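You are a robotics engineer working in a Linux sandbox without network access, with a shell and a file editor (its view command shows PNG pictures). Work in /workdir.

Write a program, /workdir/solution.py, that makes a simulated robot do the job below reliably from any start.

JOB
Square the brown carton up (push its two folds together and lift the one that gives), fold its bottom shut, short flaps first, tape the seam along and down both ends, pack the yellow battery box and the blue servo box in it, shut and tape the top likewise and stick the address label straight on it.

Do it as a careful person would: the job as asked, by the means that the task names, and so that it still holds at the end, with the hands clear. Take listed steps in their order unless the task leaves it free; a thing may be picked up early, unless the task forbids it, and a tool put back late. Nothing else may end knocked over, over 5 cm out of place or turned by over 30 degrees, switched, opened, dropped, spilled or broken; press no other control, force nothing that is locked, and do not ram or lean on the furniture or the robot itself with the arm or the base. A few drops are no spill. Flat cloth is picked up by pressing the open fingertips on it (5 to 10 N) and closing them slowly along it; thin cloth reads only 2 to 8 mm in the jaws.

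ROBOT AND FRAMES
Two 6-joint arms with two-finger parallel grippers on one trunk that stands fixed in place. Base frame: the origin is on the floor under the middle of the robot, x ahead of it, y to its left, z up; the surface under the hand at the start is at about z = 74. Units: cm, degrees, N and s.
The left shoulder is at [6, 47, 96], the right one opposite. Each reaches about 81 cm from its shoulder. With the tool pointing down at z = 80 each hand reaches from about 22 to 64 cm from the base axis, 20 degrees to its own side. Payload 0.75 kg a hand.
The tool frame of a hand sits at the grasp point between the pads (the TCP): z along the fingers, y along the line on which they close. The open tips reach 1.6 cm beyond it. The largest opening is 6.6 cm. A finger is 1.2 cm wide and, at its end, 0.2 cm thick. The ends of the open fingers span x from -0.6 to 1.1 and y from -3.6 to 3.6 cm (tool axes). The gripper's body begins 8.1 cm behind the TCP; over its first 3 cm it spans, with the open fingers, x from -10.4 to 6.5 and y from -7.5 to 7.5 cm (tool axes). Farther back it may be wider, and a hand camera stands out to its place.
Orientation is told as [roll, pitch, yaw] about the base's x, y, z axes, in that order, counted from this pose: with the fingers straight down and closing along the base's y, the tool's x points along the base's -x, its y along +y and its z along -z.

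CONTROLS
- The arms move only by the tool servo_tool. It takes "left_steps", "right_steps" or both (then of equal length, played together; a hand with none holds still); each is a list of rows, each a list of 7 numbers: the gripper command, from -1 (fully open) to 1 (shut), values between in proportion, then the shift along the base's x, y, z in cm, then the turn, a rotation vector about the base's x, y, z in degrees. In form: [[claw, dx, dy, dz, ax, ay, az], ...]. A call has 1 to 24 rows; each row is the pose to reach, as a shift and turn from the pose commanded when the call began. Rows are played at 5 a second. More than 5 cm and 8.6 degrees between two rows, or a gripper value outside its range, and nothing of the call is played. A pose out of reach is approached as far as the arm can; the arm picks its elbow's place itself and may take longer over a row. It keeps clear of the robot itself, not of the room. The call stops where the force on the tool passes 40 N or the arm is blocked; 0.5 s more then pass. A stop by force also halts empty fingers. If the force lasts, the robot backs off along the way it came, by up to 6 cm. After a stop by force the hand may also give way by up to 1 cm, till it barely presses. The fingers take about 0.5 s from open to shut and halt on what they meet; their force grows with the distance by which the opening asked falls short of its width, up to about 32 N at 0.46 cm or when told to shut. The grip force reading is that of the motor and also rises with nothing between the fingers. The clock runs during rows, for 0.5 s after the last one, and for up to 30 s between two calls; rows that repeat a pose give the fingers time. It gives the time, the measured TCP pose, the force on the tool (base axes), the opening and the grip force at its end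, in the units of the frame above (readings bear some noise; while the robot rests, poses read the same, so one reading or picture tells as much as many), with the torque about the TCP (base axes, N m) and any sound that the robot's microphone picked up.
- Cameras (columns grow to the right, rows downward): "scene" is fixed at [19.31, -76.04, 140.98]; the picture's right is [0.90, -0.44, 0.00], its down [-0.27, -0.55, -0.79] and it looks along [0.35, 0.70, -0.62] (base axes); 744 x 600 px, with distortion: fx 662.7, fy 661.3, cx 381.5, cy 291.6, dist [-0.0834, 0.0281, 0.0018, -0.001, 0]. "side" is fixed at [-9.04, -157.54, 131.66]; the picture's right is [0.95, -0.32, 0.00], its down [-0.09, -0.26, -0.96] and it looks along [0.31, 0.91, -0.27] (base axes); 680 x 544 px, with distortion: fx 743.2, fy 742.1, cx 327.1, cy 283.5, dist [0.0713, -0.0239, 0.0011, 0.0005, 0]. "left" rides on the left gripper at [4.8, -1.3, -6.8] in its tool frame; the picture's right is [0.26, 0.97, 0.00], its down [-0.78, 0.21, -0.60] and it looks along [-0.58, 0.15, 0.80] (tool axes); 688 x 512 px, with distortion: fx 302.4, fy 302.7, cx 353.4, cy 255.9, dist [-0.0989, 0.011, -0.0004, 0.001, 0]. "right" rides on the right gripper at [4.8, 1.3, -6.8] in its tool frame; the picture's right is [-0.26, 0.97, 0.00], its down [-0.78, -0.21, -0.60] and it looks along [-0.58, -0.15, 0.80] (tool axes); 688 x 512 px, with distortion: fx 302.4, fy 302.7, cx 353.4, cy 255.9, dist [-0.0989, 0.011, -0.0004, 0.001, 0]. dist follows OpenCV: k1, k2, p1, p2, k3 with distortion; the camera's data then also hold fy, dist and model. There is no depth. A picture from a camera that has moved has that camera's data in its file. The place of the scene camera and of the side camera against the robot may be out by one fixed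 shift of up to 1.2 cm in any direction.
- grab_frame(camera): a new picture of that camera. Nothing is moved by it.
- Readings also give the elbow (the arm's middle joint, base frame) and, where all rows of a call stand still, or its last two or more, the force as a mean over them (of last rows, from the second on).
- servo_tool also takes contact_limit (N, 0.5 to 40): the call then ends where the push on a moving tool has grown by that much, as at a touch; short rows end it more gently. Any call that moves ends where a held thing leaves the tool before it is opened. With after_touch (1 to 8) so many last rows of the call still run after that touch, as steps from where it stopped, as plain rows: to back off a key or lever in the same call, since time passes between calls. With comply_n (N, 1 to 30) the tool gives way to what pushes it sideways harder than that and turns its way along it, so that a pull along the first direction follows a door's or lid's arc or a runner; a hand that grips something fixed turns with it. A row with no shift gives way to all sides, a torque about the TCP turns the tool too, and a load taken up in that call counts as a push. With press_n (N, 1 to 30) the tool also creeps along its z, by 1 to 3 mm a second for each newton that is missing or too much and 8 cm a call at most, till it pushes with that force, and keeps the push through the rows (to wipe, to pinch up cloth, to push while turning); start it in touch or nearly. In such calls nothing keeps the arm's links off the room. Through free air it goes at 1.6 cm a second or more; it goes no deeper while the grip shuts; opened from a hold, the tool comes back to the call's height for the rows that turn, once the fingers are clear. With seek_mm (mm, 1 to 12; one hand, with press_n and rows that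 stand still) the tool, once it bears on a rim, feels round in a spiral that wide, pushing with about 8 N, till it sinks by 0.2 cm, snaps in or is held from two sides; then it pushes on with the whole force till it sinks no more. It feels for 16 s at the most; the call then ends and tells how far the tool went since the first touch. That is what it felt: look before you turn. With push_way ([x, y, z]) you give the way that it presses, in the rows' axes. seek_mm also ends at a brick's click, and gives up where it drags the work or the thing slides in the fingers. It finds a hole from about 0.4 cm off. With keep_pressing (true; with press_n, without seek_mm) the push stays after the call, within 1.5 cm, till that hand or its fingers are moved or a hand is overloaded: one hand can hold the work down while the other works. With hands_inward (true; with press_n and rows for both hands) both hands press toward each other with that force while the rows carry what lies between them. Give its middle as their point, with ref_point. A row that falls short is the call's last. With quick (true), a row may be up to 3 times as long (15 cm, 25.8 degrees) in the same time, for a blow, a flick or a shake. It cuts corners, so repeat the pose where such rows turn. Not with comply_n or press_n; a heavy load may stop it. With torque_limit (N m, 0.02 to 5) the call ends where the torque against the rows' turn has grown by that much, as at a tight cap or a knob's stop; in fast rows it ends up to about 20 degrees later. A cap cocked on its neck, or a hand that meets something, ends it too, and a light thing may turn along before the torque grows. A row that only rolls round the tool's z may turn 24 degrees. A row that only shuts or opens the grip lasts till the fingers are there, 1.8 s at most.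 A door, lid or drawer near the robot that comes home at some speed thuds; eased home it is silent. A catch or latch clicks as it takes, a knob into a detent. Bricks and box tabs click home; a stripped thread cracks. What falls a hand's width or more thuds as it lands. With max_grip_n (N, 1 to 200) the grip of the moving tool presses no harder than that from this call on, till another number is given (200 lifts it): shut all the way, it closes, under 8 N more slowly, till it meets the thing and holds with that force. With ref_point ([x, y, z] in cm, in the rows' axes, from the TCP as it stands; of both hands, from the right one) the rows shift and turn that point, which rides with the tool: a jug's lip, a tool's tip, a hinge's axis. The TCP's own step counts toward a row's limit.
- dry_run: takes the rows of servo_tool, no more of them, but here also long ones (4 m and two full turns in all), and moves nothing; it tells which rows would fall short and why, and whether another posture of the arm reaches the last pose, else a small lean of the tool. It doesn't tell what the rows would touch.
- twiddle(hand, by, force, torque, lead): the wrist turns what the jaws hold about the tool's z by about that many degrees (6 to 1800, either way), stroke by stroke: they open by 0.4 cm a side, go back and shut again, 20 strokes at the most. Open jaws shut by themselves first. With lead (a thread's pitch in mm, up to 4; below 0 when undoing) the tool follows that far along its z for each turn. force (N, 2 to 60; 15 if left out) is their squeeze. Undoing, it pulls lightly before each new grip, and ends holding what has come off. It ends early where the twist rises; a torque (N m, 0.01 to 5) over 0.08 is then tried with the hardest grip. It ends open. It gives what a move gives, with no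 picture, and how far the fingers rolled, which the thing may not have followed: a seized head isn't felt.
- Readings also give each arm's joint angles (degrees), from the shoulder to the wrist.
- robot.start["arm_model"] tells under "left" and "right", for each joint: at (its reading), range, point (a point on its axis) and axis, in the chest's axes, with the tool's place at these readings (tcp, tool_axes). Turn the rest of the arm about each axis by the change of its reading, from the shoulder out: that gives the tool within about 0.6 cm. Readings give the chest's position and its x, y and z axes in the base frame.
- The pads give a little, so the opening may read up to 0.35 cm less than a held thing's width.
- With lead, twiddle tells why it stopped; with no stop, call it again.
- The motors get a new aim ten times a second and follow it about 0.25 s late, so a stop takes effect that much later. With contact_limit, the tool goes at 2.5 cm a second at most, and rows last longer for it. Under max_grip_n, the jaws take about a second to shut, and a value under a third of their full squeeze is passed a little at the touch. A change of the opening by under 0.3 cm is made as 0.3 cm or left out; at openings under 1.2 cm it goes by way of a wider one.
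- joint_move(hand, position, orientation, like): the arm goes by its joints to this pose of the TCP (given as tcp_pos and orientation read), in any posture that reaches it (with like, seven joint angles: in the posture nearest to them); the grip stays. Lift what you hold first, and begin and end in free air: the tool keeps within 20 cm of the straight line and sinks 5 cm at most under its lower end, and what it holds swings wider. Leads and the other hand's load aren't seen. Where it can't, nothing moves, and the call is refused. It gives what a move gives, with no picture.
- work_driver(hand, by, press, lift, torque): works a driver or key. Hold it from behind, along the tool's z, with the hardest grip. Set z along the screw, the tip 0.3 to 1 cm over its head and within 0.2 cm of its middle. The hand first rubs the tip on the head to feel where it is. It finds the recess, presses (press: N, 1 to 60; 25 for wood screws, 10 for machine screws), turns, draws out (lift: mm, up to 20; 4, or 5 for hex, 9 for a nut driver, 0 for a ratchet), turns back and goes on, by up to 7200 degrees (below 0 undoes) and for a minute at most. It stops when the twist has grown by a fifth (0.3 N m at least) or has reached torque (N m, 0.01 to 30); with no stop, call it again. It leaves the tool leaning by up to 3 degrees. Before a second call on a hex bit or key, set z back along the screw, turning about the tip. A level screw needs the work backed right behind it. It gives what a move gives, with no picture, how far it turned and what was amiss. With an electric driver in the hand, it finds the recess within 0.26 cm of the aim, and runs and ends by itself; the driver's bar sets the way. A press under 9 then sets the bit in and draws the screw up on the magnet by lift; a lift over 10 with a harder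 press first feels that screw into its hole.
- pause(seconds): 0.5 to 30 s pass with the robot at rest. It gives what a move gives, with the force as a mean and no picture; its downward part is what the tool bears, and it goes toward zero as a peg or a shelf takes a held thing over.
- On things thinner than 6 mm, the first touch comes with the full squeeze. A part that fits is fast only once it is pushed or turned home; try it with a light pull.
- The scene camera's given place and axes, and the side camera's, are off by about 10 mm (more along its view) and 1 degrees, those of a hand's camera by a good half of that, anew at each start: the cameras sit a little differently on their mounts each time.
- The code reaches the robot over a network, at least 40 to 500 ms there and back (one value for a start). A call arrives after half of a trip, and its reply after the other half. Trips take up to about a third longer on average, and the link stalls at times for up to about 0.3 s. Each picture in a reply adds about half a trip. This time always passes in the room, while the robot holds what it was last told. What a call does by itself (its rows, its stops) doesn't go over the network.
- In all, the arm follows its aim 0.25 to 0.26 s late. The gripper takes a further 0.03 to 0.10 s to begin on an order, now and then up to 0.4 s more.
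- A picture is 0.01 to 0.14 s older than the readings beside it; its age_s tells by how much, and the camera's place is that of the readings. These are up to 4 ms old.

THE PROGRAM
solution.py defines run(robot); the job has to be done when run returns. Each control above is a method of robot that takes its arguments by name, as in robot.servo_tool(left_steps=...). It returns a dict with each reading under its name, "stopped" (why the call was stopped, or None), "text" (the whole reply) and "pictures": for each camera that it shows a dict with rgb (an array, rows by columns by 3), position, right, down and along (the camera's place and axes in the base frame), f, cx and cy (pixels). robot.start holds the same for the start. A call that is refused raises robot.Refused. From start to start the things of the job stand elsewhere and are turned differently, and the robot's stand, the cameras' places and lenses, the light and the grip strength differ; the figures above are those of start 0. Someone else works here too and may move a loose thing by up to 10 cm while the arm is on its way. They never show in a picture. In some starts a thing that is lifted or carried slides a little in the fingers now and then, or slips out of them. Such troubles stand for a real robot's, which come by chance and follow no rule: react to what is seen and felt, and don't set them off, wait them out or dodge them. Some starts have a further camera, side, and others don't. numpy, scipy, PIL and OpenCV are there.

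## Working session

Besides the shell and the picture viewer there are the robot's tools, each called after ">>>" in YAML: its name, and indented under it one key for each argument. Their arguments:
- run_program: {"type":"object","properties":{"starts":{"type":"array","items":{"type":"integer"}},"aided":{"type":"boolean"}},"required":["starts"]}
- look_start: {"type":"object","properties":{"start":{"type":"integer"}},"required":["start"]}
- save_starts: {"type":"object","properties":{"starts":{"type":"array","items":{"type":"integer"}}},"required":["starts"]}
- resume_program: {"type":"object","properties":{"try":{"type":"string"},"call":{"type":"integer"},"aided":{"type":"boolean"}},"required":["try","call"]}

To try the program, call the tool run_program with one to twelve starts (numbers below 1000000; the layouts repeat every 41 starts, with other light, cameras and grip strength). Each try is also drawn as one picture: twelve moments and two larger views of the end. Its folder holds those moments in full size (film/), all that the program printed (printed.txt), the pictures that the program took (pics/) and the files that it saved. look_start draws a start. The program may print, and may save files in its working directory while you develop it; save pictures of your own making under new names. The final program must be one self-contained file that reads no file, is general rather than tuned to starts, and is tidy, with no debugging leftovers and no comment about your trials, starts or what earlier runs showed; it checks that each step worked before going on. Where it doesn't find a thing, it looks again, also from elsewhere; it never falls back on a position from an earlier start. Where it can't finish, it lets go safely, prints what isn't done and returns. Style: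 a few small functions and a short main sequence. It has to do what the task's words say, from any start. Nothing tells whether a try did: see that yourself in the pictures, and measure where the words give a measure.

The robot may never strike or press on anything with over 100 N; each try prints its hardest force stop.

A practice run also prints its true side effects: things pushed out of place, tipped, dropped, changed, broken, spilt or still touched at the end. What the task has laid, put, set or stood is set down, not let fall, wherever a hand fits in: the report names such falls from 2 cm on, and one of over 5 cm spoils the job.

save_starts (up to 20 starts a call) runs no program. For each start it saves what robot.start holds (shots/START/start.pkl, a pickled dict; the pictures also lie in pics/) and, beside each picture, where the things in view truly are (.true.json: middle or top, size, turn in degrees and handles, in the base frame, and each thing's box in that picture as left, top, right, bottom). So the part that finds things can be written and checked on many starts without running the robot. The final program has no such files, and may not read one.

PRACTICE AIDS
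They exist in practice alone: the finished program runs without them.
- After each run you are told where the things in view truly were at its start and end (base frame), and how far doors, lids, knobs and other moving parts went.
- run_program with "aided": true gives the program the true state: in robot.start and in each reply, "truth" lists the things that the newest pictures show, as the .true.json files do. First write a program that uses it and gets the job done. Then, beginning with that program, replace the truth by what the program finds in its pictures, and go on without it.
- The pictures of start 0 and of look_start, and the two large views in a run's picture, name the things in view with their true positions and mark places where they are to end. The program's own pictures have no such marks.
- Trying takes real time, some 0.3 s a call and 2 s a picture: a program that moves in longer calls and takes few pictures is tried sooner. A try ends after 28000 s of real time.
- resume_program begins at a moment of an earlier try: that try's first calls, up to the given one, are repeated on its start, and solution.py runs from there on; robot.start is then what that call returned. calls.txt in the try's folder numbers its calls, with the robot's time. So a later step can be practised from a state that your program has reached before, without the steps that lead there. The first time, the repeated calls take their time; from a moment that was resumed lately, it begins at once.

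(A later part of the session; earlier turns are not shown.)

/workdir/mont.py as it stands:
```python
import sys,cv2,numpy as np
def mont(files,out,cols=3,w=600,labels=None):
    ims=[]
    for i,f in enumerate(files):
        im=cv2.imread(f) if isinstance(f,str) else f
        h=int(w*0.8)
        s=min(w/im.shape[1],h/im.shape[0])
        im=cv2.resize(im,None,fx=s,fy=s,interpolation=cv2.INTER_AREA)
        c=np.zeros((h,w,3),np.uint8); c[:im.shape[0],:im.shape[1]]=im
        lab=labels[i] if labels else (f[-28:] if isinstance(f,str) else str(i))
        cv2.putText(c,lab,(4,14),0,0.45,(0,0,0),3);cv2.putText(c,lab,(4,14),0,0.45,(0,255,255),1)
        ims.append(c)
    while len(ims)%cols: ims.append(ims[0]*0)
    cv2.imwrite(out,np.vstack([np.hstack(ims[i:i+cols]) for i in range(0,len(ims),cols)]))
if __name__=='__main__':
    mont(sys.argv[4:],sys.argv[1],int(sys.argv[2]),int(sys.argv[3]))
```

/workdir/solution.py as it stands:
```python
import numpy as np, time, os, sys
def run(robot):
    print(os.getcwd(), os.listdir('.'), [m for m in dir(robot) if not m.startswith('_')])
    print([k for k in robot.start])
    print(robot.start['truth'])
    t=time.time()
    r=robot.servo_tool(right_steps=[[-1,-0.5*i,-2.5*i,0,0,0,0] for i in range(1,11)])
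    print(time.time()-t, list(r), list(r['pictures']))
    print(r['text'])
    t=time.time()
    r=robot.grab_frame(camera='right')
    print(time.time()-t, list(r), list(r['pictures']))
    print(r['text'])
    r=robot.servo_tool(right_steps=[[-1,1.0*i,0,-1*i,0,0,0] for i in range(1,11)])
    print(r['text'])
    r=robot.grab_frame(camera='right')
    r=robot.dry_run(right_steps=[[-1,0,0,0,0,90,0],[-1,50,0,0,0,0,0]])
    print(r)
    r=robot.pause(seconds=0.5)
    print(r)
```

```bash
cd /workdir; ls -R runs | head -40; cat runs/004_start0/calls.txt; cut -c1-900 runs/004_start0/printed.txt
```

```text
runs:
004_start0

runs/004_start0:
calls.txt
film
film.png
pics
printed.txt
solution.py

runs/004_start0/film:
00_0s.png
01_0s.png
02_0s.png
03_6s.png
04_6s.png
05_6s.png
06_6s.png
07_6s.png
08_6s.png
09_7s.png
10_7s.png
11_7s.png

runs/004_start0/pics:
000_left.json
000_left.png
000_right.json
000_right.png
000_scene.json
000_scene.png
000_side.json
000_side.png
002_right.json
002_right.png
005_right.json
005_right.png
1 2.6 s servo_tool
2 2.8 s grab_frame
3 5.5 s servo_tool
4 5.7 s grab_frame
5 5.9 s dry_run
6 7.0 s pause
/workdir/runs/004_start0 ['.link', 'solution.py', 'printed.txt', 'pics'] ['Refused', 'start']
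['stopped', 'text', 'time_s', 'left_tcp_pos', 'left_orientation', 'left_force', 'left_ft_torque', 'left_width', 'left_grasp_force', 'left_joint angles', 'left_elbow', 'right_tcp_pos', 'right_orientation', 'right_force', 'right_ft_torque', 'right_width', 'right_grasp_force', 'right_joint angles', 'right_elbow', 'chest position', 'chest axes', 'truth', 'pictures', 'arm_model']
[{'name': 'brown carton', 'centre': [37.7, -12.9, 74.2], 'size': [20.0, 9.1, 0.4], 'yaw': -77.0, 'tilt': 0, 'foot_top_z': [74.0, 74.3]}, {'name': 'yellow battery box', 'centre': [42.9, 8.9, 75.7], 'size': [11.0, 3.5, 3.5], 'yaw': 88.0, 'tilt': 0, 'foot_top_z': [74.0, 77.5]}, {'name': 'brown carton inside', 'top': [33.9, -13.8, 81.3], 'size': [18.8, 12.8], 'yaw': -77.0}, {'name': 'blue servo box', 'centre': [30.2, 3.8, 75.4], 'size': [7.0, 4.8, 2.8], 'yaw': -118.0, 'tilt': 0, 'foot_top_z': [74.0, 76.8]}, {'name': 'address label', 'centre': [53.6, 7.5, 81.5], 'size': [7.6, 11.4, 0.0], 'yaw': -87.0, 'tilt': 0, 'foot_top_z': [81.4, 81.6]}, {'name': 'brown carton back wall', 'centre': [41.0, -26.5, 75.1], 'moves': 'turns', 'axis': [-0.97, -0.23, 0.0], 'pivot': [43.2, -36.2, 74.9], 'now': 178.0, 'shut_open': [90.0, 0.0]}, {'name': 'brown carton left wall', 'centre': [37.1, -9.9, 74.8], 'moves'
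1.4522943496704102 ['stopped', 'text', 'time_s', 'left_tcp_pos', 'left_orientation', 'left_force', 'left_ft_torque', 'left_width', 'left_grasp_force', 'left_joint angles', 'left_elbow', 'right_tcp_pos', 'right_orientation', 'right_force', 'right_ft_torque', 'right_width', 'right_grasp_force', 'right_joint angles', 'right_elbow', "right joints allow a turn about the tool's z of", 'chest position', 'chest axes', 'truth', 'pictures'] []
time_s: 2.6
left_tcp_pos: [28.4, 5.73, 105.68]
left_orientation: [0.6, 0.5, -0.1]
left_force: [-0.3, -0.7, -0.1]
left_ft_torque: [0.07, -0.02, 0.01]
left_width: 6.59
left_grasp_force: 0.1
left_joint angles: [61.4, 23.9, 0.0, 57.2, 0.2, 99.7, 61.3]
left_elbow: [14.38, 31.51, 120.99]
right_tcp_pos: [32.25, -44.03, 99.67]
right_orientation: [-0.2, 0.8, 0.2]
right_force: [7.3, 0.7, 0.7]
right_ft_torque: [-0.02, -0.18, -0.01]
right_width: 6.59
right_grasp_force: 0.1
right_joint angles: [6.5, -15.9, 0.0, 119.1, -0.1, 77.6, 6.3]
right_elbow: [3.49, -47.28, 126.5]
right joints allow a turn about the tool's z of: [170.0, -180.0]
chest position: [-0.01, -0.0, 96.02]
chest axes: [[1.0, 0.0, 0.0], [0.0, 1.0, 0.0], [0.0, 0.0, 1.0]]
0.6315317153930664 ['stopped', 'text', 'taken', 'truth', 'pictures'] ['right']
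taken
time_s: 5.5
left_tcp_pos: [28.41, 5.73, 105.68]
left_orientation: [0.6, 0.5, -0.1]
left_force: [-0.1, 0.0, -0.8]
left_ft_torque: [0.06, 0.0, -0.01]
left_width: 6.59
left_grasp_force: 0.1
left_joint angles: [61.4, 23.9, 0.0, 57.2, 0.2, 99.7, 61.3]
left_elbow: [14.38, 31.51, 120.99]
right_tcp_pos: [41.64, -44.27, 90.01]
right_orientation: [0.0, 0.6, 0.2]
right_force: [-6.1, -0.2, 0.0]
right_ft_torque: [-0.08, 0.18, 0.03]
right_width: 6.59
right_grasp_force: 0.0
right_joint angles: [4.4, 7.8, 0.0, 112.1, 0.0, 60.8, 4.2]
right_elbow: [15.9, -46.21, 124.89]
right joints allow a turn about the tool's z of: [170.0, -180.0]
chest position: [-0.01, -0.0, 96.02]
chest axes: [[1.0, 0.0, 0.0], [0.0, 1.0, 0.0], [0.0, 0.0, 1.0]]
{'stopped': None, 'text': 'right hand would fall short: row 1, 2 (row 1: joint 5 at its end (1 is at the shoulder); short by 0.2 cm and 31.0 degrees; no clear posture reaches the last pose from here)', 'right hand would fall short': 'row 1, 2 (row 1: joint 5 at its end (1 is at the shoulder); short by 0.2 cm and 31.0 degrees; no clear posture reaches the last pose from here)', 'truth': [{'name': 'brown carton', 'centre': [37.7, -12.9, 74.2], 'size': [20.0, 9.1, 0.4], 'yaw': -77.0, 'tilt': 0, 'foot_top_z': [74.0, 74.3]}, {'name': 'yellow battery box', 'centre': [42.9, 8.9, 75.7], 'size': [11.0, 3.5, 3.5], 'yaw': 88.0, 'tilt': 0, 'foot_top_z': [74.0, 77.5]}, {'name': 'brown carton inside', 'top': [33.9, -13.8, 81.3], 'size': [18.8, 12.8], 'yaw': -77.0}, {'name': 'blue servo box', 'centre': [30.2, 3.8, 75.4], 'size': [7.0, 4.8, 2.8], 'yaw': -118.0, 'tilt': 0, 'foot_top_z': [74.0, 76.8]}, {'
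{'stopped': None, 'text': 'time_s: 7.0\nleft_tcp_pos: [28.42, 5.74, 105.68]\nleft_orientation: [0.6, 0.5, -0.1]\nleft_force: [-0.5, -0.9, 0.2]\nleft_mean force: [-0.07, -0.87, 0.25]\nleft_ft_torque: [0.08, 0.03, 0.05]\nleft_width: 6.59\nleft_grasp_force: 0.1\nleft_joint angles: [61.4, 23.9, 0.0, 57.2, 0.2, 99.7, 61.3]\nleft_elbow: [14.38, 31.51, 120.99]\nright_tcp_pos: [41.79, -44.27, 89.98]\nright_orientation: [0.0, 0.5, 0.2]\nright_force: [-6.3, -0.2, -0.5]\nright_mean force: [-6.53, -0.35, -0.13]\nright_ft_torque: [-0.04, 0.09, 0.02]\nright_width: 6.59\nright_grasp_force: 0.1\nright_joint angles: [4.4, 7.9, 0.0, 111.9, 0.0, 60.7, 4.2]\nright_elbow: [16.01, -46.21, 124.9]\nchest position: [-0.01, -0.0, 96.02]\nchest axes: [[1.0, 0.0, 0.0], [0.0, 1.0, 0.0], [0.0, 0.0, 1.0]]', 'time_s': 7.0, 'left_tcp_pos': [28.42, 5.74, 105.68], 'left_orientation': [0.6, 0.5, -0.1], 'left_force': [-0.5,
```

```bash
cd /workdir; cat > kin.py <<'E'
import numpy as np, pickle
from scipy.spatial.transform import Rotation as Ro
AM=pickle.load(open('/workdir/shots/0/start.pkl','rb'))['arm_model']
def chain(h,q):
    m=AM[h]; R=np.eye(3); t=np.zeros(3); P=[];A=[]
    for i in range(7):
        a=np.array(m['axis'][i]); p=np.array(m['point'][i])
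        P.append(R@p+t+[0,0,96]);A.append(R@a)
        if np.linalg.norm(a)<.1: continue
        Ri=Ro.from_rotvec(a/np.linalg.norm(a)*np.radians(q[i]-m['at'][i])).as_matrix()
        t=t+R@(p-Ri@p); R=R@Ri
    return R@m['tcp']+t+[0,0,96], R@np.array(m['tool_axes']).T,P,A
if __name__=='__main__':
    np.set_printoptions(precision=2,suppress=True)
    for h in ('left','right'):
      for q in ([0]*7,[0,0,0,90,0,0,0]):
        p,R,P,A=chain(h,q); print(h,q,p);print(R);print(np.hstack([P,A]))
E
python3 kin.py; for i in 1 7 22; do python3 -c "
import pickle
d=pickle.load(open('shots/$i/start.pkl','rb'));print(d['arm_model']['right']['point'][:2],d['arm_model']['left']['point'][:2],d['chest position'])"; done
```

```text
left [0, 0, 0, 0, 0, 0, 0] [ 11.94  47.   175.97]
[[ 1.  0. -0.]
 [-0.  1.  0.]
 [ 0. -0.  1.]]
[[  6.    47.    91.2    0.     0.    -1.  ]
 [  6.    47.    96.    -0.     1.     0.  ]
 [  6.    47.    96.     0.     0.     0.  ]
 [ 11.95  47.   126.    -0.     1.     0.  ]
 [ 11.95  47.   146.     0.    -0.    -1.  ]
 [ 11.95  47.   156.     0.     1.    -0.  ]
 [ 11.95  47.   166.47   0.    -0.    -1.  ]]
left [0, 0, 0, 90, 0, 0, 0] [ 61.92  47.   126.01]
[[ 0. -0.  1.]
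 [-0.  1.  0.]
 [-1. -0.  0.]]
[[  6.    47.    91.2    0.     0.    -1.  ]
 [  6.    47.    96.    -0.     1.     0.  ]
 [  6.    47.    96.     0.     0.     0.  ]
 [ 11.95  47.   126.    -0.     1.     0.  ]
 [ 31.95  47.   126.    -1.    -0.    -0.  ]
 [ 41.95  47.   126.    -0.     1.    -0.  ]
 [ 52.42  47.   126.    -1.    -0.    -0.  ]]
right [0, 0, 0, 0, 0, 0, 0] [ 11.95 -47.   175.97]
[[ 1. -0. -0.]
 [ 0.  1.  0.]
 [ 0. -0.  1.]]
[[  6.   -47.    91.19   0.     0.     1.  ]
 [  6.   -47.    96.     0.     1.     0.  ]
 [  6.   -47.    96.     0.     0.     0.  ]
 [ 11.96 -47.   126.     0.     1.    -0.  ]
 [ 11.96 -47.   146.01   0.     0.     1.  ]
 [ 11.96 -47.   156.     0.     1.    -0.  ]
 [ 11.95 -47.   166.47   0.     0.     1.  ]]
right [0, 0, 0, 90, 0, 0, 0] [ 61.93 -47.01 126.01]
[[ 0.  0.  1.]
 [ 0.  1. -0.]
 [-1.  0.  0.]]
[[  6.   -47.    91.19   0.     0.     1.  ]
 [  6.   -47.    96.     0.     1.     0.  ]
 [  6.   -47.    96.     0.     0.     0.  ]
 [ 11.96 -47.   126.     0.     1.    -0.  ]
 [ 31.96 -47.   126.     1.    -0.    -0.  ]
 [ 41.95 -47.   126.     0.     1.     0.  ]
 [ 52.42 -47.   126.01   1.    -0.    -0.  ]]
[[6.0, -47.0, -4.8], [6.0, -47.0, 0.0]] [[6.0, 47.0, -4.8], [6.0, 47.0, 0.0]] [0.01, 0.01, 96.0]
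[[6.0, -47.0, -4.81], [6.0, -47.0, 0.0]] [[6.0, 47.0, -4.8], [6.0, 47.0, 0.0]] [0.0, -0.0, 95.99]
[[6.0, -47.0, -4.8], [6.0, -47.0, 0.0]] [[6.0, 47.0, -4.81], [6.0, 47.0, 0.0]] [0.01, 0.02, 95.99]
```

```bash
cd /workdir; python3 mont.py v/a.png 2 800 runs/004_start0/pics/00{2,5}_right.png
```

```text
(no output)
```

View /workdir/v/a.png

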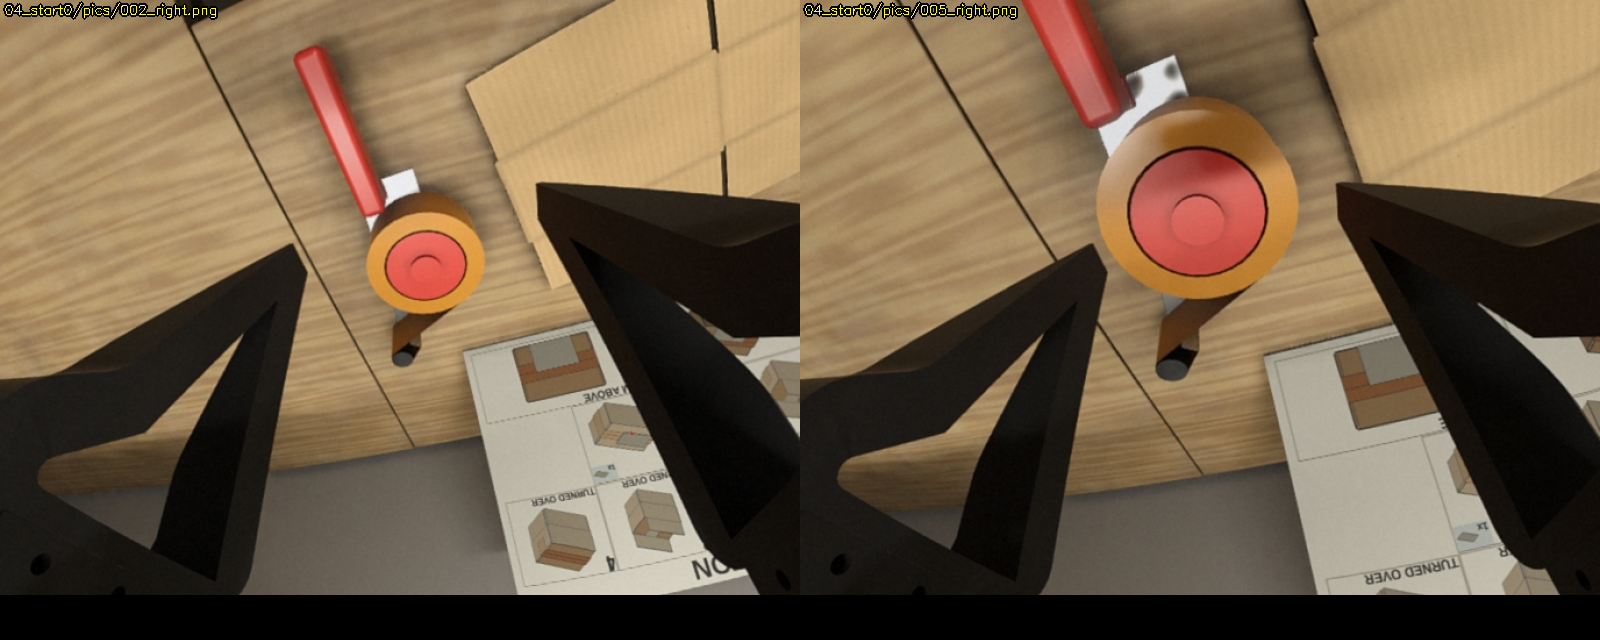

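```bash
cd /workdir; cat > lib.py <<'E'
import numpy as np
import cv2
from scipy.spatial.transform import Rotation

DOWN = np.diag([-1.0, 1.0, -1.0])      # tool axes with the fingers straight down
UP = np.array([0.0, 0.0, 1.0])
OPEN, SHUT = -1.0, 1.0


def unit(v):
    v = np.asarray(v, float)
    return v / np.linalg.norm(v)


def turn(axis, deg):
    return Rotation.from_rotvec(unit(axis) * np.radians(deg)).as_matrix()


def rotvec(R):
    return np.degrees(Rotation.from_matrix(R).as_rotvec())


def tool(z, y):
    """Tool axes with the fingers along z, closing along y."""
    z = unit(z)
    y = unit(np.asarray(y, float) - z * np.dot(y, z))
    return np.column_stack([np.cross(y, z), y, z])


def joints(side, p, R, near=None):
    """Joint angles (waist, shoulder, elbow, roll, pitch, roll) for a pose, or None."""
    s = 1 if side == 'right' else -1
    w = np.asarray(p) - 20 * R[:, 2] - [6, -47 * s, 96]
    a1 = np.arctan2(w[1], w[0])
    r, upper = np.hypot(w[0], w[1]), np.hypot(5.95, 30)
    d = np.hypot(r, w[2])
    c = (d * d - upper ** 2 - 900) / (60 * upper)
    if abs(c) > 1:
        return None
    bend, off = np.arccos(c), np.arctan2(5.95, 30)
    a2 = np.arctan2(r, w[2]) - np.arctan2(30 * np.sin(bend), upper + 30 * np.cos(bend)) - off
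    a3 = bend + off
    M = (turn(UP, np.degrees(a1)) @ turn([0, 1, 0], np.degrees(a2 + a3))).T @ R
    a5 = np.arccos(np.clip(M[2, 2], -1, 1))
    a4, a6 = np.arctan2(M[1, 2], M[0, 2]), np.arctan2(M[2, 1], -M[2, 0])
    both = [np.degrees([a1, a2, a3, a4, a5, a6]), np.degrees([a1, a2, a3, a4 + np.pi, -a5, a6 + np.pi])]
    both = [((q + 180) % 360 - 180) * [s, 1, 1, s, 1, s] for q in both]
    return both[0] if near is None else min(both, key=lambda q: np.abs(q - near).sum())


class Arm:
    def __init__(self, side):
        self.side = side
        self.grip = OPEN
        self.aim_p = self.aim_R = None

    def read(self, r):
        s = self.side
        self.p = np.array(r[s + '_tcp_pos'], float)
        self.R = Rotation.from_euler('xyz', r[s + '_orientation'], degrees=True).as_matrix() @ DOWN
        self.force = np.array(r.get(s + '_mean force', r[s + '_force']), float)
        self.torque = np.array(r[s + '_ft_torque'], float)
        self.width = r[s + '_width']
        self.q = np.delete(np.array(r[s + '_joint angles'], float), 2)
        if self.aim_p is None:
            self.aim_p, self.aim_R = self.p.copy(), self.R.copy()


class Bot:
    def __init__(self, robot):
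        self.robot = robot
        self.L, self.R = Arm('left'), Arm('right')
        self.calls = 0
        self.last = robot.start
        if 'left_tcp_pos' in robot.start:
            self.note(robot.start)

    def note(self, r):
        self.last = r
        self.L.read(r)
        self.R.read(r)
        return r

    def call(self, name, **kw):
        self.calls += 1
        return getattr(self.robot, name)(**kw)

    def pause(self, s=0.5):
        return self.note(self.call('pause', seconds=s))

    def grab(self, camera):
        self.seen = self.call('grab_frame', camera=camera)
        return self.seen['pictures'][camera]

    def play(self, paths, **kw):
        """paths: {arm: [(p, R, grip), ...]}, one pose a row. Gives the reason of a stop, or None."""
        n = max(len(v) for v in paths.values())
        paths = {a: list(v) + [v[-1]] * (n - len(v)) for a, v in paths.items()}
        for i in range(0, n, 24):
            rows = {a.side + '_steps': [[float(g), *map(float, p - a.aim_p), *map(float, rotvec(R @ a.aim_R.T))]
                                        for p, R, g in v[i:i + 24]] for a, v in paths.items()}
            r = self.note(self.call('servo_tool', **rows, **kw))
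            for a, v in paths.items():
                a.aim_p, a.aim_R, a.grip = v[i:i + 24][-1]
                if r['stopped']:
                    a.aim_p, a.aim_R = a.p.copy(), a.R.copy()
            if r['stopped']:
                return r['stopped']
        return None

    def go(self, goals, step=3.0, ang=7.0, **kw):
        """goals: {arm: [(p, R, grip), ...]}: way points that the arms pass together (None keeps a value)."""
        now = {a: (a.aim_p, a.aim_R, a.grip) for a in goals}
        paths = {a: [] for a in goals}
        for k in range(max(len(v) for v in goals.values())):
            to = {}
            for a, v in goals.items():
                g = tuple(v[min(k, len(v) - 1)]) + (None,) * 3
                to[a] = [now[a][i] if g[i] is None else np.asarray(g[i], float) for i in range(3)]
            n = max(max(np.linalg.norm(to[a][0] - now[a][0]) / step,
                        np.linalg.norm(rotvec(to[a][1] @ now[a][1].T)) / ang) for a in goals)
            n = max(1, int(np.ceil(n - 1e-6)))
            for a in goals:
                (p0, R0, _), (p1, R1, g) = now[a], to[a]
                w = np.radians(rotvec(R1 @ R0.T))
                paths[a] += [(p0 + (p1 - p0) * t, Rotation.from_rotvec(w * t).as_matrix() @ R0, float(g))
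                             for t in np.arange(1, n + 1) / n]
            now = to
        return self.play(paths, **kw)

    def move(self, arm, p=None, R=None, grip=None, **kw):
        return self.go({arm: [(p, R, grip)]}, **kw)
E
cat > dev.py <<'E'

# ---------------------------------------------------------------- development helpers
import pickle, os
np.set_printoptions(precision=2, suppress=True, linewidth=160)
CAMT = {'left': (np.array([4.8, -1.3, -6.8]), np.array([[0.26, 0.97, 0], [-0.78, 0.21, -0.6], [-0.58, 0.15, 0.8]]).T),
        'right': (np.array([4.8, 1.3, -6.8]), np.array([[-0.26, 0.97, 0], [-0.78, -0.21, -0.6], [-0.58, -0.15, 0.8]]).T)}
def truth(b, r=None):
    r = r or getattr(b, 'seen', b.last)
    return {t['name'].replace('brown carton ', ''): t for t in r.get('truth', [])}
def st(b, tag='', arms='LR'):
    s = f'[{b.calls}] {tag} stop={b.last.get("stopped")}'
    for n in arms:
        a = getattr(b, n)
        s += f'\n    {n} p={a.p} aim-p={a.aim_p - a.p} dR={rotvec(a.aim_R @ a.R.T).round(1)} F={a.force.round(1)} T={a.torque} w={a.width} q={a.q.round().astype(int)}'
    snd = [l for l in b.last['text'].split('\n') if not l.startswith(('left_', 'right_', 'chest', 'time_s', 'right joints', 'left joints'))]
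    print(s, snd or '')
def snap(b, tag, cams=('scene',)):
    for c in cams:
        pic = b.grab(c)
        cv2.imwrite(f'{tag}_{c}.png', pic['rgb'][..., ::-1])
        pickle.dump((pic, b.last, b.seen.get('truth')), open(f'{tag}_{c}.pkl', 'wb'))
def tr(b, tag=''):
    T = truth(b)
    s = tag
    for n, t in sorted(T.items()):
        if 'now' in t: s += f' | {"".join(w[0] for w in n.split())} {t["now"]:.0f}'
    for n in ('brown carton', 'inside', 'red tape gun'):
        if n in T: t = T[n]; s += f'\n      {n} {t.get("centre", t.get("top"))} yaw {t["yaw"]} tilt {t.get("tilt")} z {t.get("foot_top_z")}'
    print(s)
def ckpt(b, tag, **extra):
    pickle.dump(dict(L=b.L.__dict__, R=b.R.__dict__, calls=b.calls, extra=extra), open(f'ck_{tag}.pkl', 'wb'))
    print('CKPT', tag, 'call', b.calls)
def restore(b, path):
    d = pickle.load(open('/workdir/runs/' + path, 'rb'))
    b.L.__dict__.update(d['L']); b.R.__dict__.update(d['R']); b.calls = d['calls']
    return d['extra']
def look_pose(side, at, frm, yhint):
    """tool pose that puts the hand camera at frm, looking to at"""
    c, C = CAMT[side]
    u, _, vt = np.linalg.svd(C); C = u @ vt
    W = tool(np.array(at, float) - frm, yhint); W = np.column_stack([W[:, 1], -W[:, 0], W[:, 2]])
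    R = W @ C.T
    return np.array(frm) - R @ c, R
E
cat > b.sh <<'E'
#!/bin/bash
cd /workdir; cat lib.py dev.py "$@" > solution.py; python3 -c "import solution"
E
chmod +x b.sh
cat > e.py <<'E'
def run(robot):
    b = Bot(robot); R = b.R
    print(R.q, joints('right', R.p, R.R), b.L.q, joints('left', b.L.p, b.L.R))
    tip = np.array([53.5, -48.5, 77])
    b.move(R, [40, -47, 98]); 
    for i, (p, yaw, pitch) in enumerate([([53, -48, 86], 0, 0), ([50, -48, 85], 0, 20), ([52, -42, 82.5], -90, 0), ([52, -55, 82.5], 90, 0), ([55,-53,82.5],135,0)]):
        Rm = turn(UP, yaw) @ turn([0, 1, 0], pitch) @ DOWN
        print(joints('right', p, Rm))
        b.go({R: [(R.aim_p + [0, 0, 5], None), (np.array(p) + [0, 0, 5], Rm), (p, Rm)]})
        st(b, str(i), 'R'); snap(b, f'g{i}', ['right'])
E
./b.sh e.py
```

```text
(no output)
```

>>> run_program:
  starts: [0]
  aided: true

```text
start 0: the program ran to its end; ended at 23 s after 12 calls; force stops 0; side effects: none; picture: runs/005_start0/film.png
truly, at the start (base frame, cm): brown carton middle [37.7, -12.9, 74.2], turned -77.0 degrees; yellow battery box middle [42.9, 8.9, 75.7], turned 88.0 degrees; brown carton inside top [33.9, -13.8, 81.3], turned -77.0 degrees; blue servo box middle [30.2, 3.8, 75.4], turned -118.0 degrees; address label middle [53.6, 7.5, 81.5], turned -87.0 degrees; brown carton back wall middle [41.0, -26.5, 75.1], turned to 178.0 degrees (shut 90.0, open 0.0); brown carton left wall middle [37.1, -9.9, 74.8], turned to 2.0 degrees (shut 90.0, open 0.0); brown carton back bottom flap middle [33.0, -28.4, 75.1], turned to 0.0 degrees (shut 90.0, open 0.0); brown carton front bottom flap middle [29.8, -14.7, 74.2], turned to 0.0 degrees (shut 90.0, open 0.0); brown carton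 left bottom flap middle [29.5, -11.7, 74.8], turned to 0.0 degrees (shut 90.0, open 0.0); brown carton right wall middle [41.7, -29.4, 74.4], turned to 2.0 degrees (shut 90.0, open 0.0); brown carton back top flap middle [48.9, -24.6, 75.1], turned to 0.0 degrees (shut 90.0, open 0.0); brown carton front top flap middle [45.7, -11.0, 74.2], turned to 0.0 degrees (shut 90.0, open 0.0); brown carton left top flap middle [44.6, -8.2, 74.8], turned to 0.0 degrees (shut 90.0, open 0.0); brown carton right bottom flap middle [34.1, -31.2, 74.4], turned to -0.0 degrees (shut 90.0, open 0.0); brown carton right top flap middle [49.2, -27.7, 74.4], turned to -0.0 degrees (shut 90.0, open 0.0)
truly, at the end (base frame, cm): brown carton middle [37.7, -12.9, 74.2], turned -77.0 degrees; yellow battery box middle [42.9, 8.9, 75.7], turned 88.0 degrees; brown carton inside top [33.9, -13.8, 81.3], turned -77.0 degrees; blue servo box middle [30.2, 3.8, 75.4], turned -118.0 degrees; address label middle [53.6, 7.5, 81.5], turned -87.0 degrees; red tape gun middle [41.2, -46.8, 76.9], turned 2.0 degrees; brown carton right top flap middle [49.2, -27.7, 74.4], turned to -0.0 degrees (shut 90.0, open 0.0); brown carton right wall middle [41.7, -29.4, 74.4], turned to 2.0 degrees (shut 90.0, open 0.0); brown carton back top flap middle [48.9, -24.6, 75.1], turned to 0.0 degrees (shut 90.0, open 0.0); brown carton back wall middle [41.0, -26.5, 75.1], turned to 178.0 degrees (shut 90.0, open 0.0); brown carton right bottom flap middle [34.1, -31.2, 74.4], turned to -0.0 degrees (shut 90.0, open 0.0); carton leaflet middle [71.4, -24.0, 87.3], turned -90.0 degrees; brown carton back bottom flap middle [33.0, -28.4, 75.1], turned to 0.0 degrees (shut 90.0, open 0.0); brown carton left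 bottom flap middle [29.5, -11.7, 74.8], turned to 0.0 degrees (shut 90.0, open 0.0); brown carton left wall middle [37.1, -9.9, 74.8], turned to 2.0 degrees (shut 90.0, open 0.0); brown carton left top flap middle [44.6, -8.2, 74.8], turned to 0.0 degrees (shut 90.0, open 0.0)
truly, parts that move: brown carton back wall turns from 90 (shut) to 0 (open) degrees: 178 at the start, 178 to 178 on the way, 178 at the end; brown carton left wall turns from 90 (shut) to 0 (open) degrees: 2 at the start, 2 to 2 on the way, 2 at the end; brown carton back bottom flap turns from 90 (shut) to 0 (open) degrees: 0 at the start, 0 to 0 on the way, 0 at the end; brown carton front bottom flap turns from 90 (shut) to 0 (open) degrees: 0 at the start, 0 to 0 on the way, 0 at the end; brown carton left bottom flap turns from 90 (shut) to 0 (open) degrees: 0 at the start, 0 to 0 on the way, 0 at the end; brown carton right wall turns from 90 (shut) to 0 (open) degrees: 2 at the start, 2 to 2 on the way, 2 at the end; brown carton back top flap turns from 90 (shut) to 0 (open) degrees: 0 at the start, 0 to 0 on the way, 0 at the end; brown carton front top flap turns from 90 (shut) to 0 (open) degrees: 0 at the start, 0 to 0 on the way, 0 at the end
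[41.8 12.5 86.1  0.  82.2 41.6] [41.77 12.48 86.06 -0.04 82.16 41.68] [61.5 23.9 57.2  0.  99.7 61.3] [61.46 23.92 57.11  0.02 99.77 61.36]
[-1.22 29.69 86.23  0.   64.08 -1.22]
[2] 0 stop=None
    R p=[ 53.09 -48.03  86.79] aim-p=[-0.09  0.03 -0.79] dR=[-0.7  0.5 -0.2] F=[ 0.6 -0.8  2.4] T=[-0.03  0.17  0.02] w=6.59 q=[-2 29 86  1 65 -2] 
[-1.13 38.53 74.99 -0.39 86.48 -1.04]
[4] 1 stop=None
    R p=[ 49.99 -48.    85.73] aim-p=[ 0.01  0.   -0.73] dR=[-0.8  0.7  0.3] F=[2.6 0.4 3.2] T=[ 0.07  0.14 -0.04] w=6.59 q=[-2 37 75  0 87 -1] 
[ 6.2  31.71 90.29  0.   58.   96.2 ]
[6] 2 stop=None
    R p=[ 51.92 -42.11  83.31] aim-p=[ 0.08  0.11 -0.81] dR=[0.9 0.5 0.2] F=[ 0.8 -0.7  2.9] T=[0.01 0.13 0.  ] w=6.59 q=[ 6 31 91 -1 58 97] 
[ -9.87  32.39  89.05   0.    58.56 -99.87]
[9] 3 stop=None
    R p=[ 52.01 -54.89  83.24] aim-p=[-0.01 -0.11 -0.74] dR=[-0.9 -1.2 -0. ] F=[ 2.3 -0.3  3.1] T=[ 0.09  0.15 -0.06] w=6.59 q=[ -10   32   87    1   62 -100] 
[  -6.98   36.93   80.68    0.     62.39 -141.98]
[11] 4 stop=None
    R p=[ 54.86 -53.05  83.31] aim-p=[ 0.14  0.05 -0.81] dR=[-0.2 -1.6  0.3] F=[ 1.4 -0.6  3.3] T=[-0.04  0.16  0.05] w=6.59 q=[  -7   37   79    0   66 -142]
```

```bash
cd /workdir; python3 mont.py v/a.png 3 660 runs/005_start0/g*_right.png; python3 -c "
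import cv2,numpy as np
a=cv2.imread('shots/5/pics/000_scene.png')[380:600,380:744]
b=cv2.imread('shots/34/pics/000_scene.png')[440:600,300:664]
c=np.vstack([a,b])
cv2.imwrite('v/b.png',cv2.resize(c,None,fx=3,fy=3,interpolation=cv2.INTER_CUBIC))"
```

```text
(no output)
```

View /workdir/v/a.png

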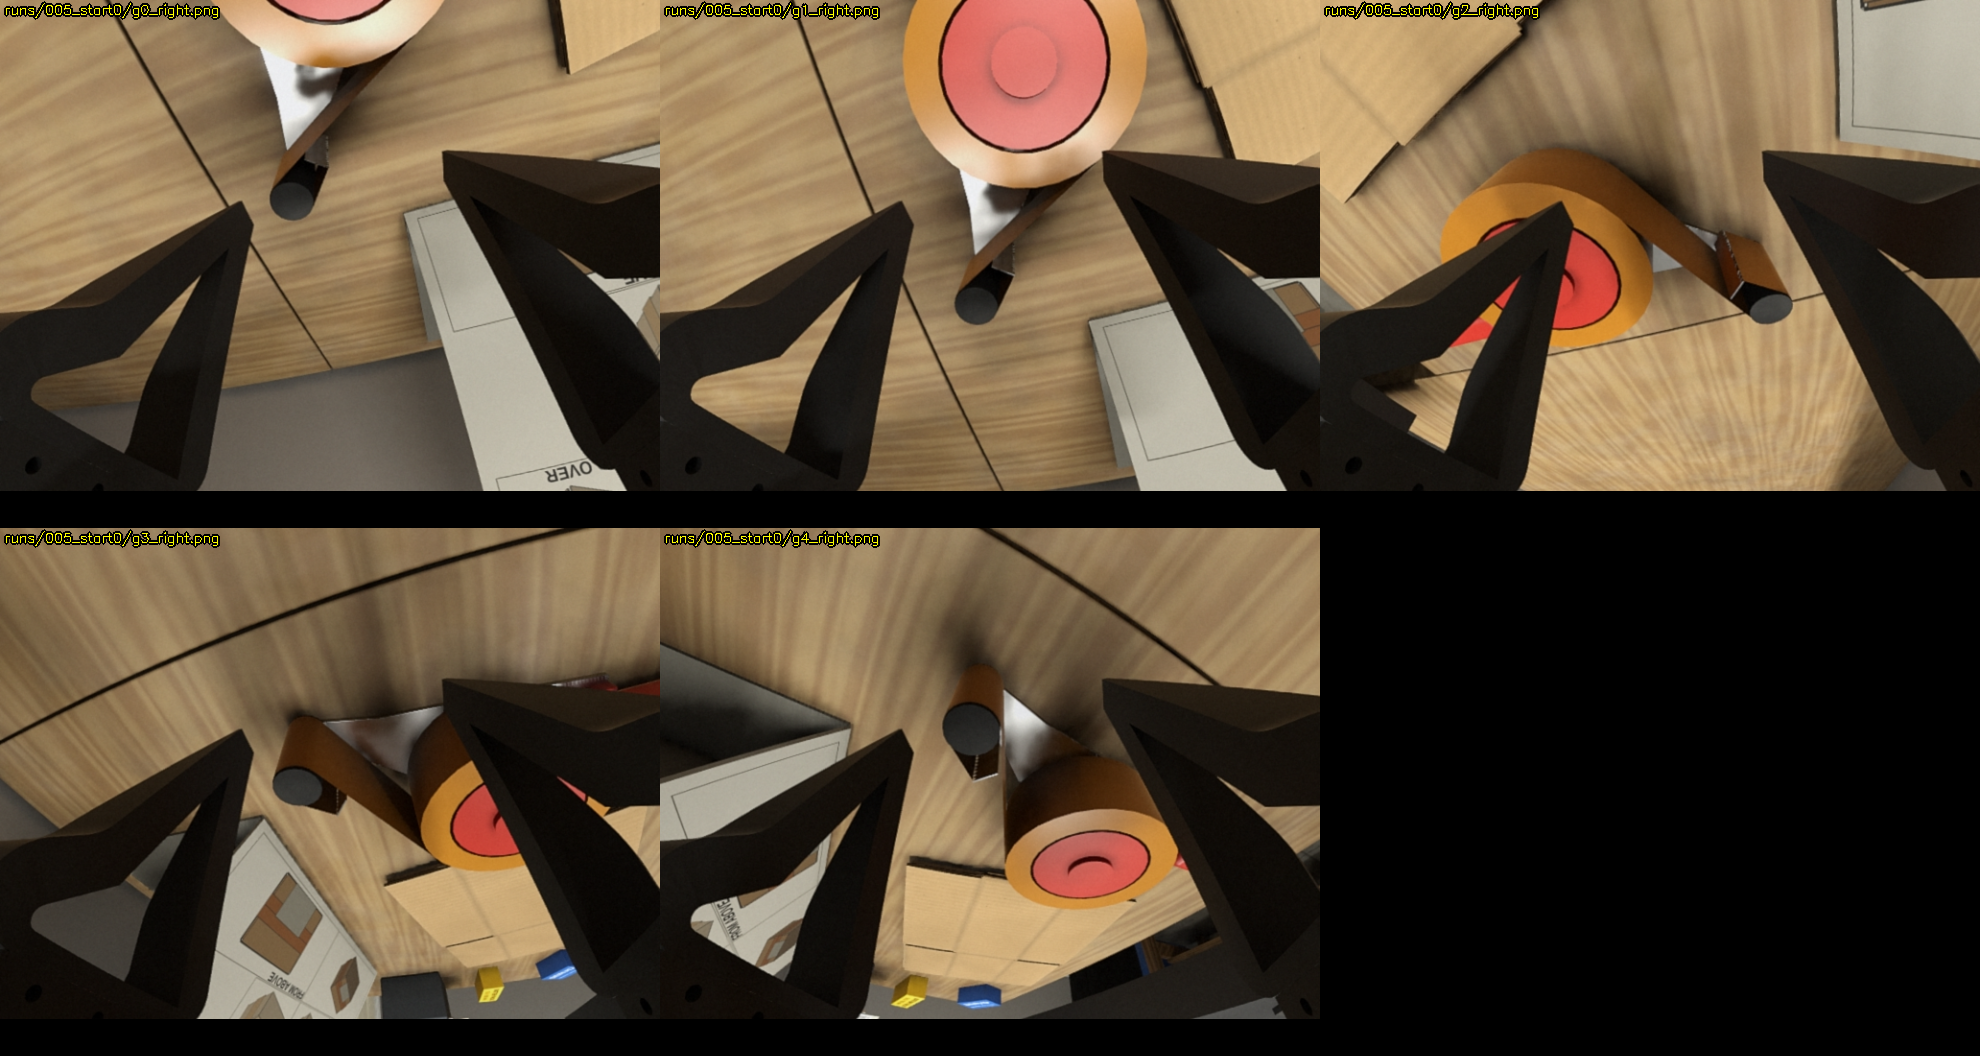

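View /workdir/v/b.png

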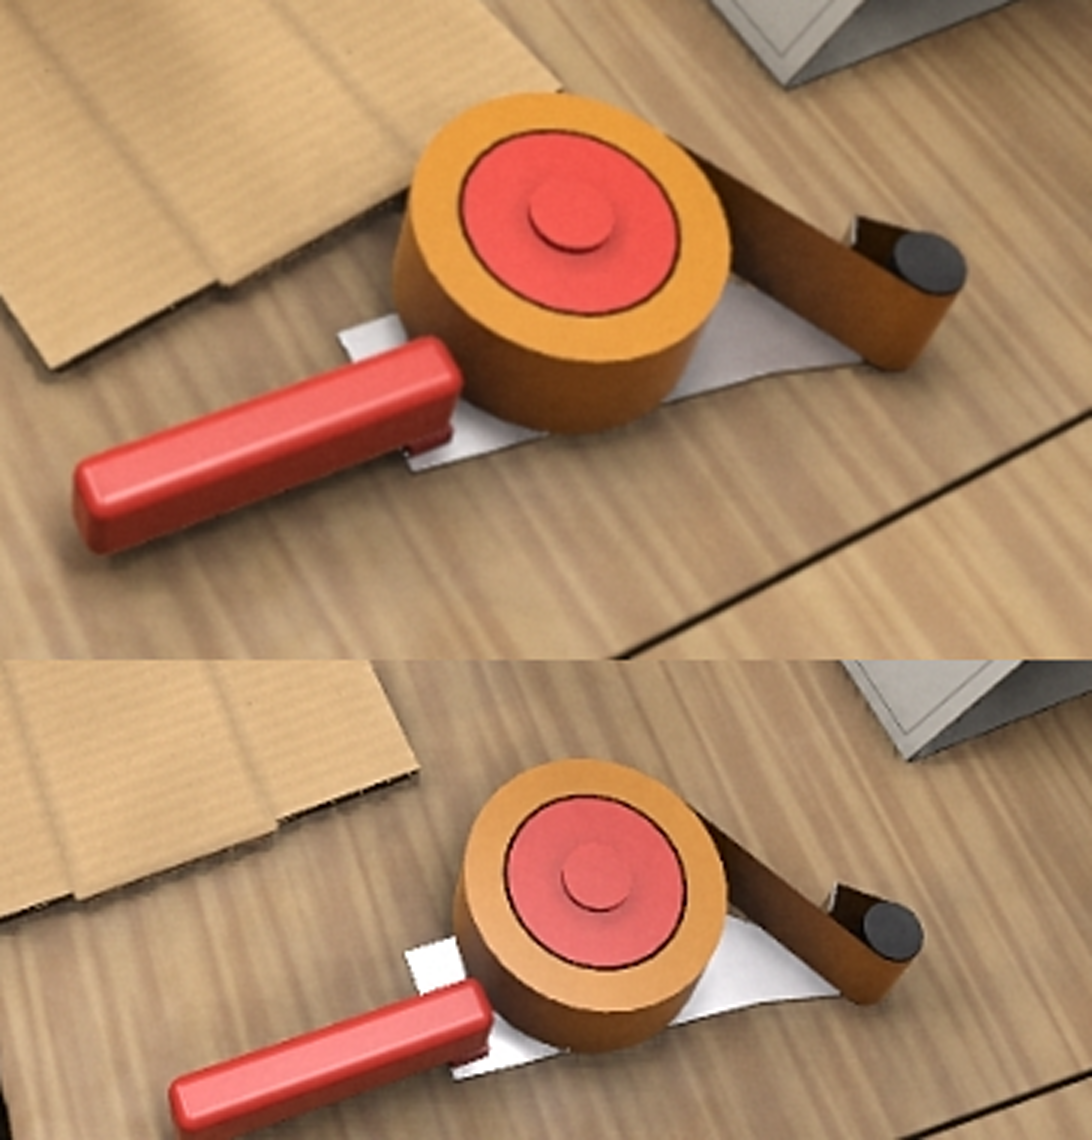

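```bash
cd /workdir; cat > cam.py <<'E'


class View:
    """A picture with its camera: projects points and casts rays, in the base frame."""

    def __init__(self, pic):
        self.rgb = np.asarray(pic['rgb'])
        self.p = np.array(pic['position'], float)
        u, _, vt = np.linalg.svd(np.column_stack([pic['right'], pic['down'], pic['along']]))
        self.R = u @ vt
        self.K = np.array([[pic['f'], 0, pic['cx']], [0, pic.get('fy', pic['f']), pic['cy']], [0, 0, 1.0]])
        self.dist = np.array(pic.get('dist', np.zeros(5)), float)

    def project(self, P):
        c = (np.asarray(P, float) - self.p) @ self.R
        z = np.maximum(c[..., 2], 1e-3)
        x, y = c[..., 0] / z, c[..., 1] / z
        k1, k2, p1, p2, k3 = self.dist
        r2 = np.minimum(x * x + y * y, 3.0)
        k = 1 + r2 * (k1 + r2 * (k2 + r2 * k3))
        xd = x * k + 2 * p1 * x * y + p2 * (r2 + 2 * x * x)
        yd = y * k + p1 * (r2 + 2 * y * y) + 2 * p2 * x * y
        return np.stack([self.K[0, 0] * xd + self.K[0, 2], self.K[1, 1] * yd + self.K[1, 2]], -1)

    def rays(self, uv):
        uv = np.asarray(uv, float)
        stop = (cv2.TERM_CRITERIA_COUNT, 25, 0)
        n = cv2.undistortPointsIter(uv.reshape(-1, 1, 2), self.K, self.dist, None, None, stop).reshape(uv.shape)
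        return np.concatenate([n, np.ones(uv.shape[:-1] + (1,))], -1) @ self.R.T

    def on_plane(self, uv, point, normal=UP):
        d = self.rays(uv)
        return self.p + d * (np.dot(np.asarray(point, float) - self.p, normal) / (d @ normal))[..., None]

    def at_height(self, uv, z):
        return self.on_plane(uv, [0, 0, z])

    def sample(self, P, image=None):
        uv = self.project(P).astype(np.float32)
        return cv2.remap(self.rgb if image is None else image, uv[..., 0], uv[..., 1], cv2.INTER_LINEAR)
E
sed -i 's/cat lib.py dev.py/cat lib.py cam.py dev.py/' b.sh
cat > off.py <<'E'
import os,json,glob,pickle,sys
exec(open('/workdir/lib.py').read()+open('/workdir/cam.py').read()+open('/workdir/dev.py').read())
def load(f):
    if f.endswith('.pkl'): return View(pickle.load(open(f,'rb'))[0])
    d=json.load(open(f[:-4]+'.json')); d['rgb']=cv2.imread(f)[...,::-1].copy(); return View(d)
def ortho(v,o,ax,ay,xr,yr,ppc=30,grid=True):
    xs=np.arange(xr[0],xr[1],1/ppc); ys=np.arange(yr[1],yr[0],-1/ppc)
    P=np.array(o)+xs[None,:,None]*np.array(ax)+ys[:,None,None]*np.array(ay)
    im=v.sample(P)[...,::-1].copy()
    if grid:
        g=im.copy()
        for x in range(int(np.ceil(xr[0])),int(xr[1])+1):
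            u=int((x-xr[0])*ppc); cv2.line(g,(u,0),(u,im.shape[0]),(255,255,0) if x%5 else (0,255,0),1)
            if x%5==0: cv2.putText(im,str(x),(u+2,12),0,.45,(0,255,0),1)
        for y in range(int(np.ceil(yr[0])),int(yr[1])+1):
            u=int((yr[1]-y)*ppc); cv2.line(g,(0,u),(im.shape[1],u),(255,255,0) if y%5 else (0,255,0),1)
            if y%5==0: cv2.putText(im,str(y),(2,u-2),0,.45,(0,255,0),1)
        im=cv2.addWeighted(im,.75,g,.25,0)
    return im
E
python3 -c "
from off import *
Rg=turn(UP,2)
ims=[]
for f,z in (('runs/004_start0/pics/002_right.png',79.5),('runs/005_start0/g1_right.pkl',79.5),('runs/004_start0/pics/002_right.png',74.1)):
    ims.append(ortho(load(f),[41.2,-46.8,z],Rg[:,0],Rg[:,1],(-19,19),(-7,8),34))
cv2.imwrite('v/a.png',np.vstack(ims))
"
```

```text
(no output)
```

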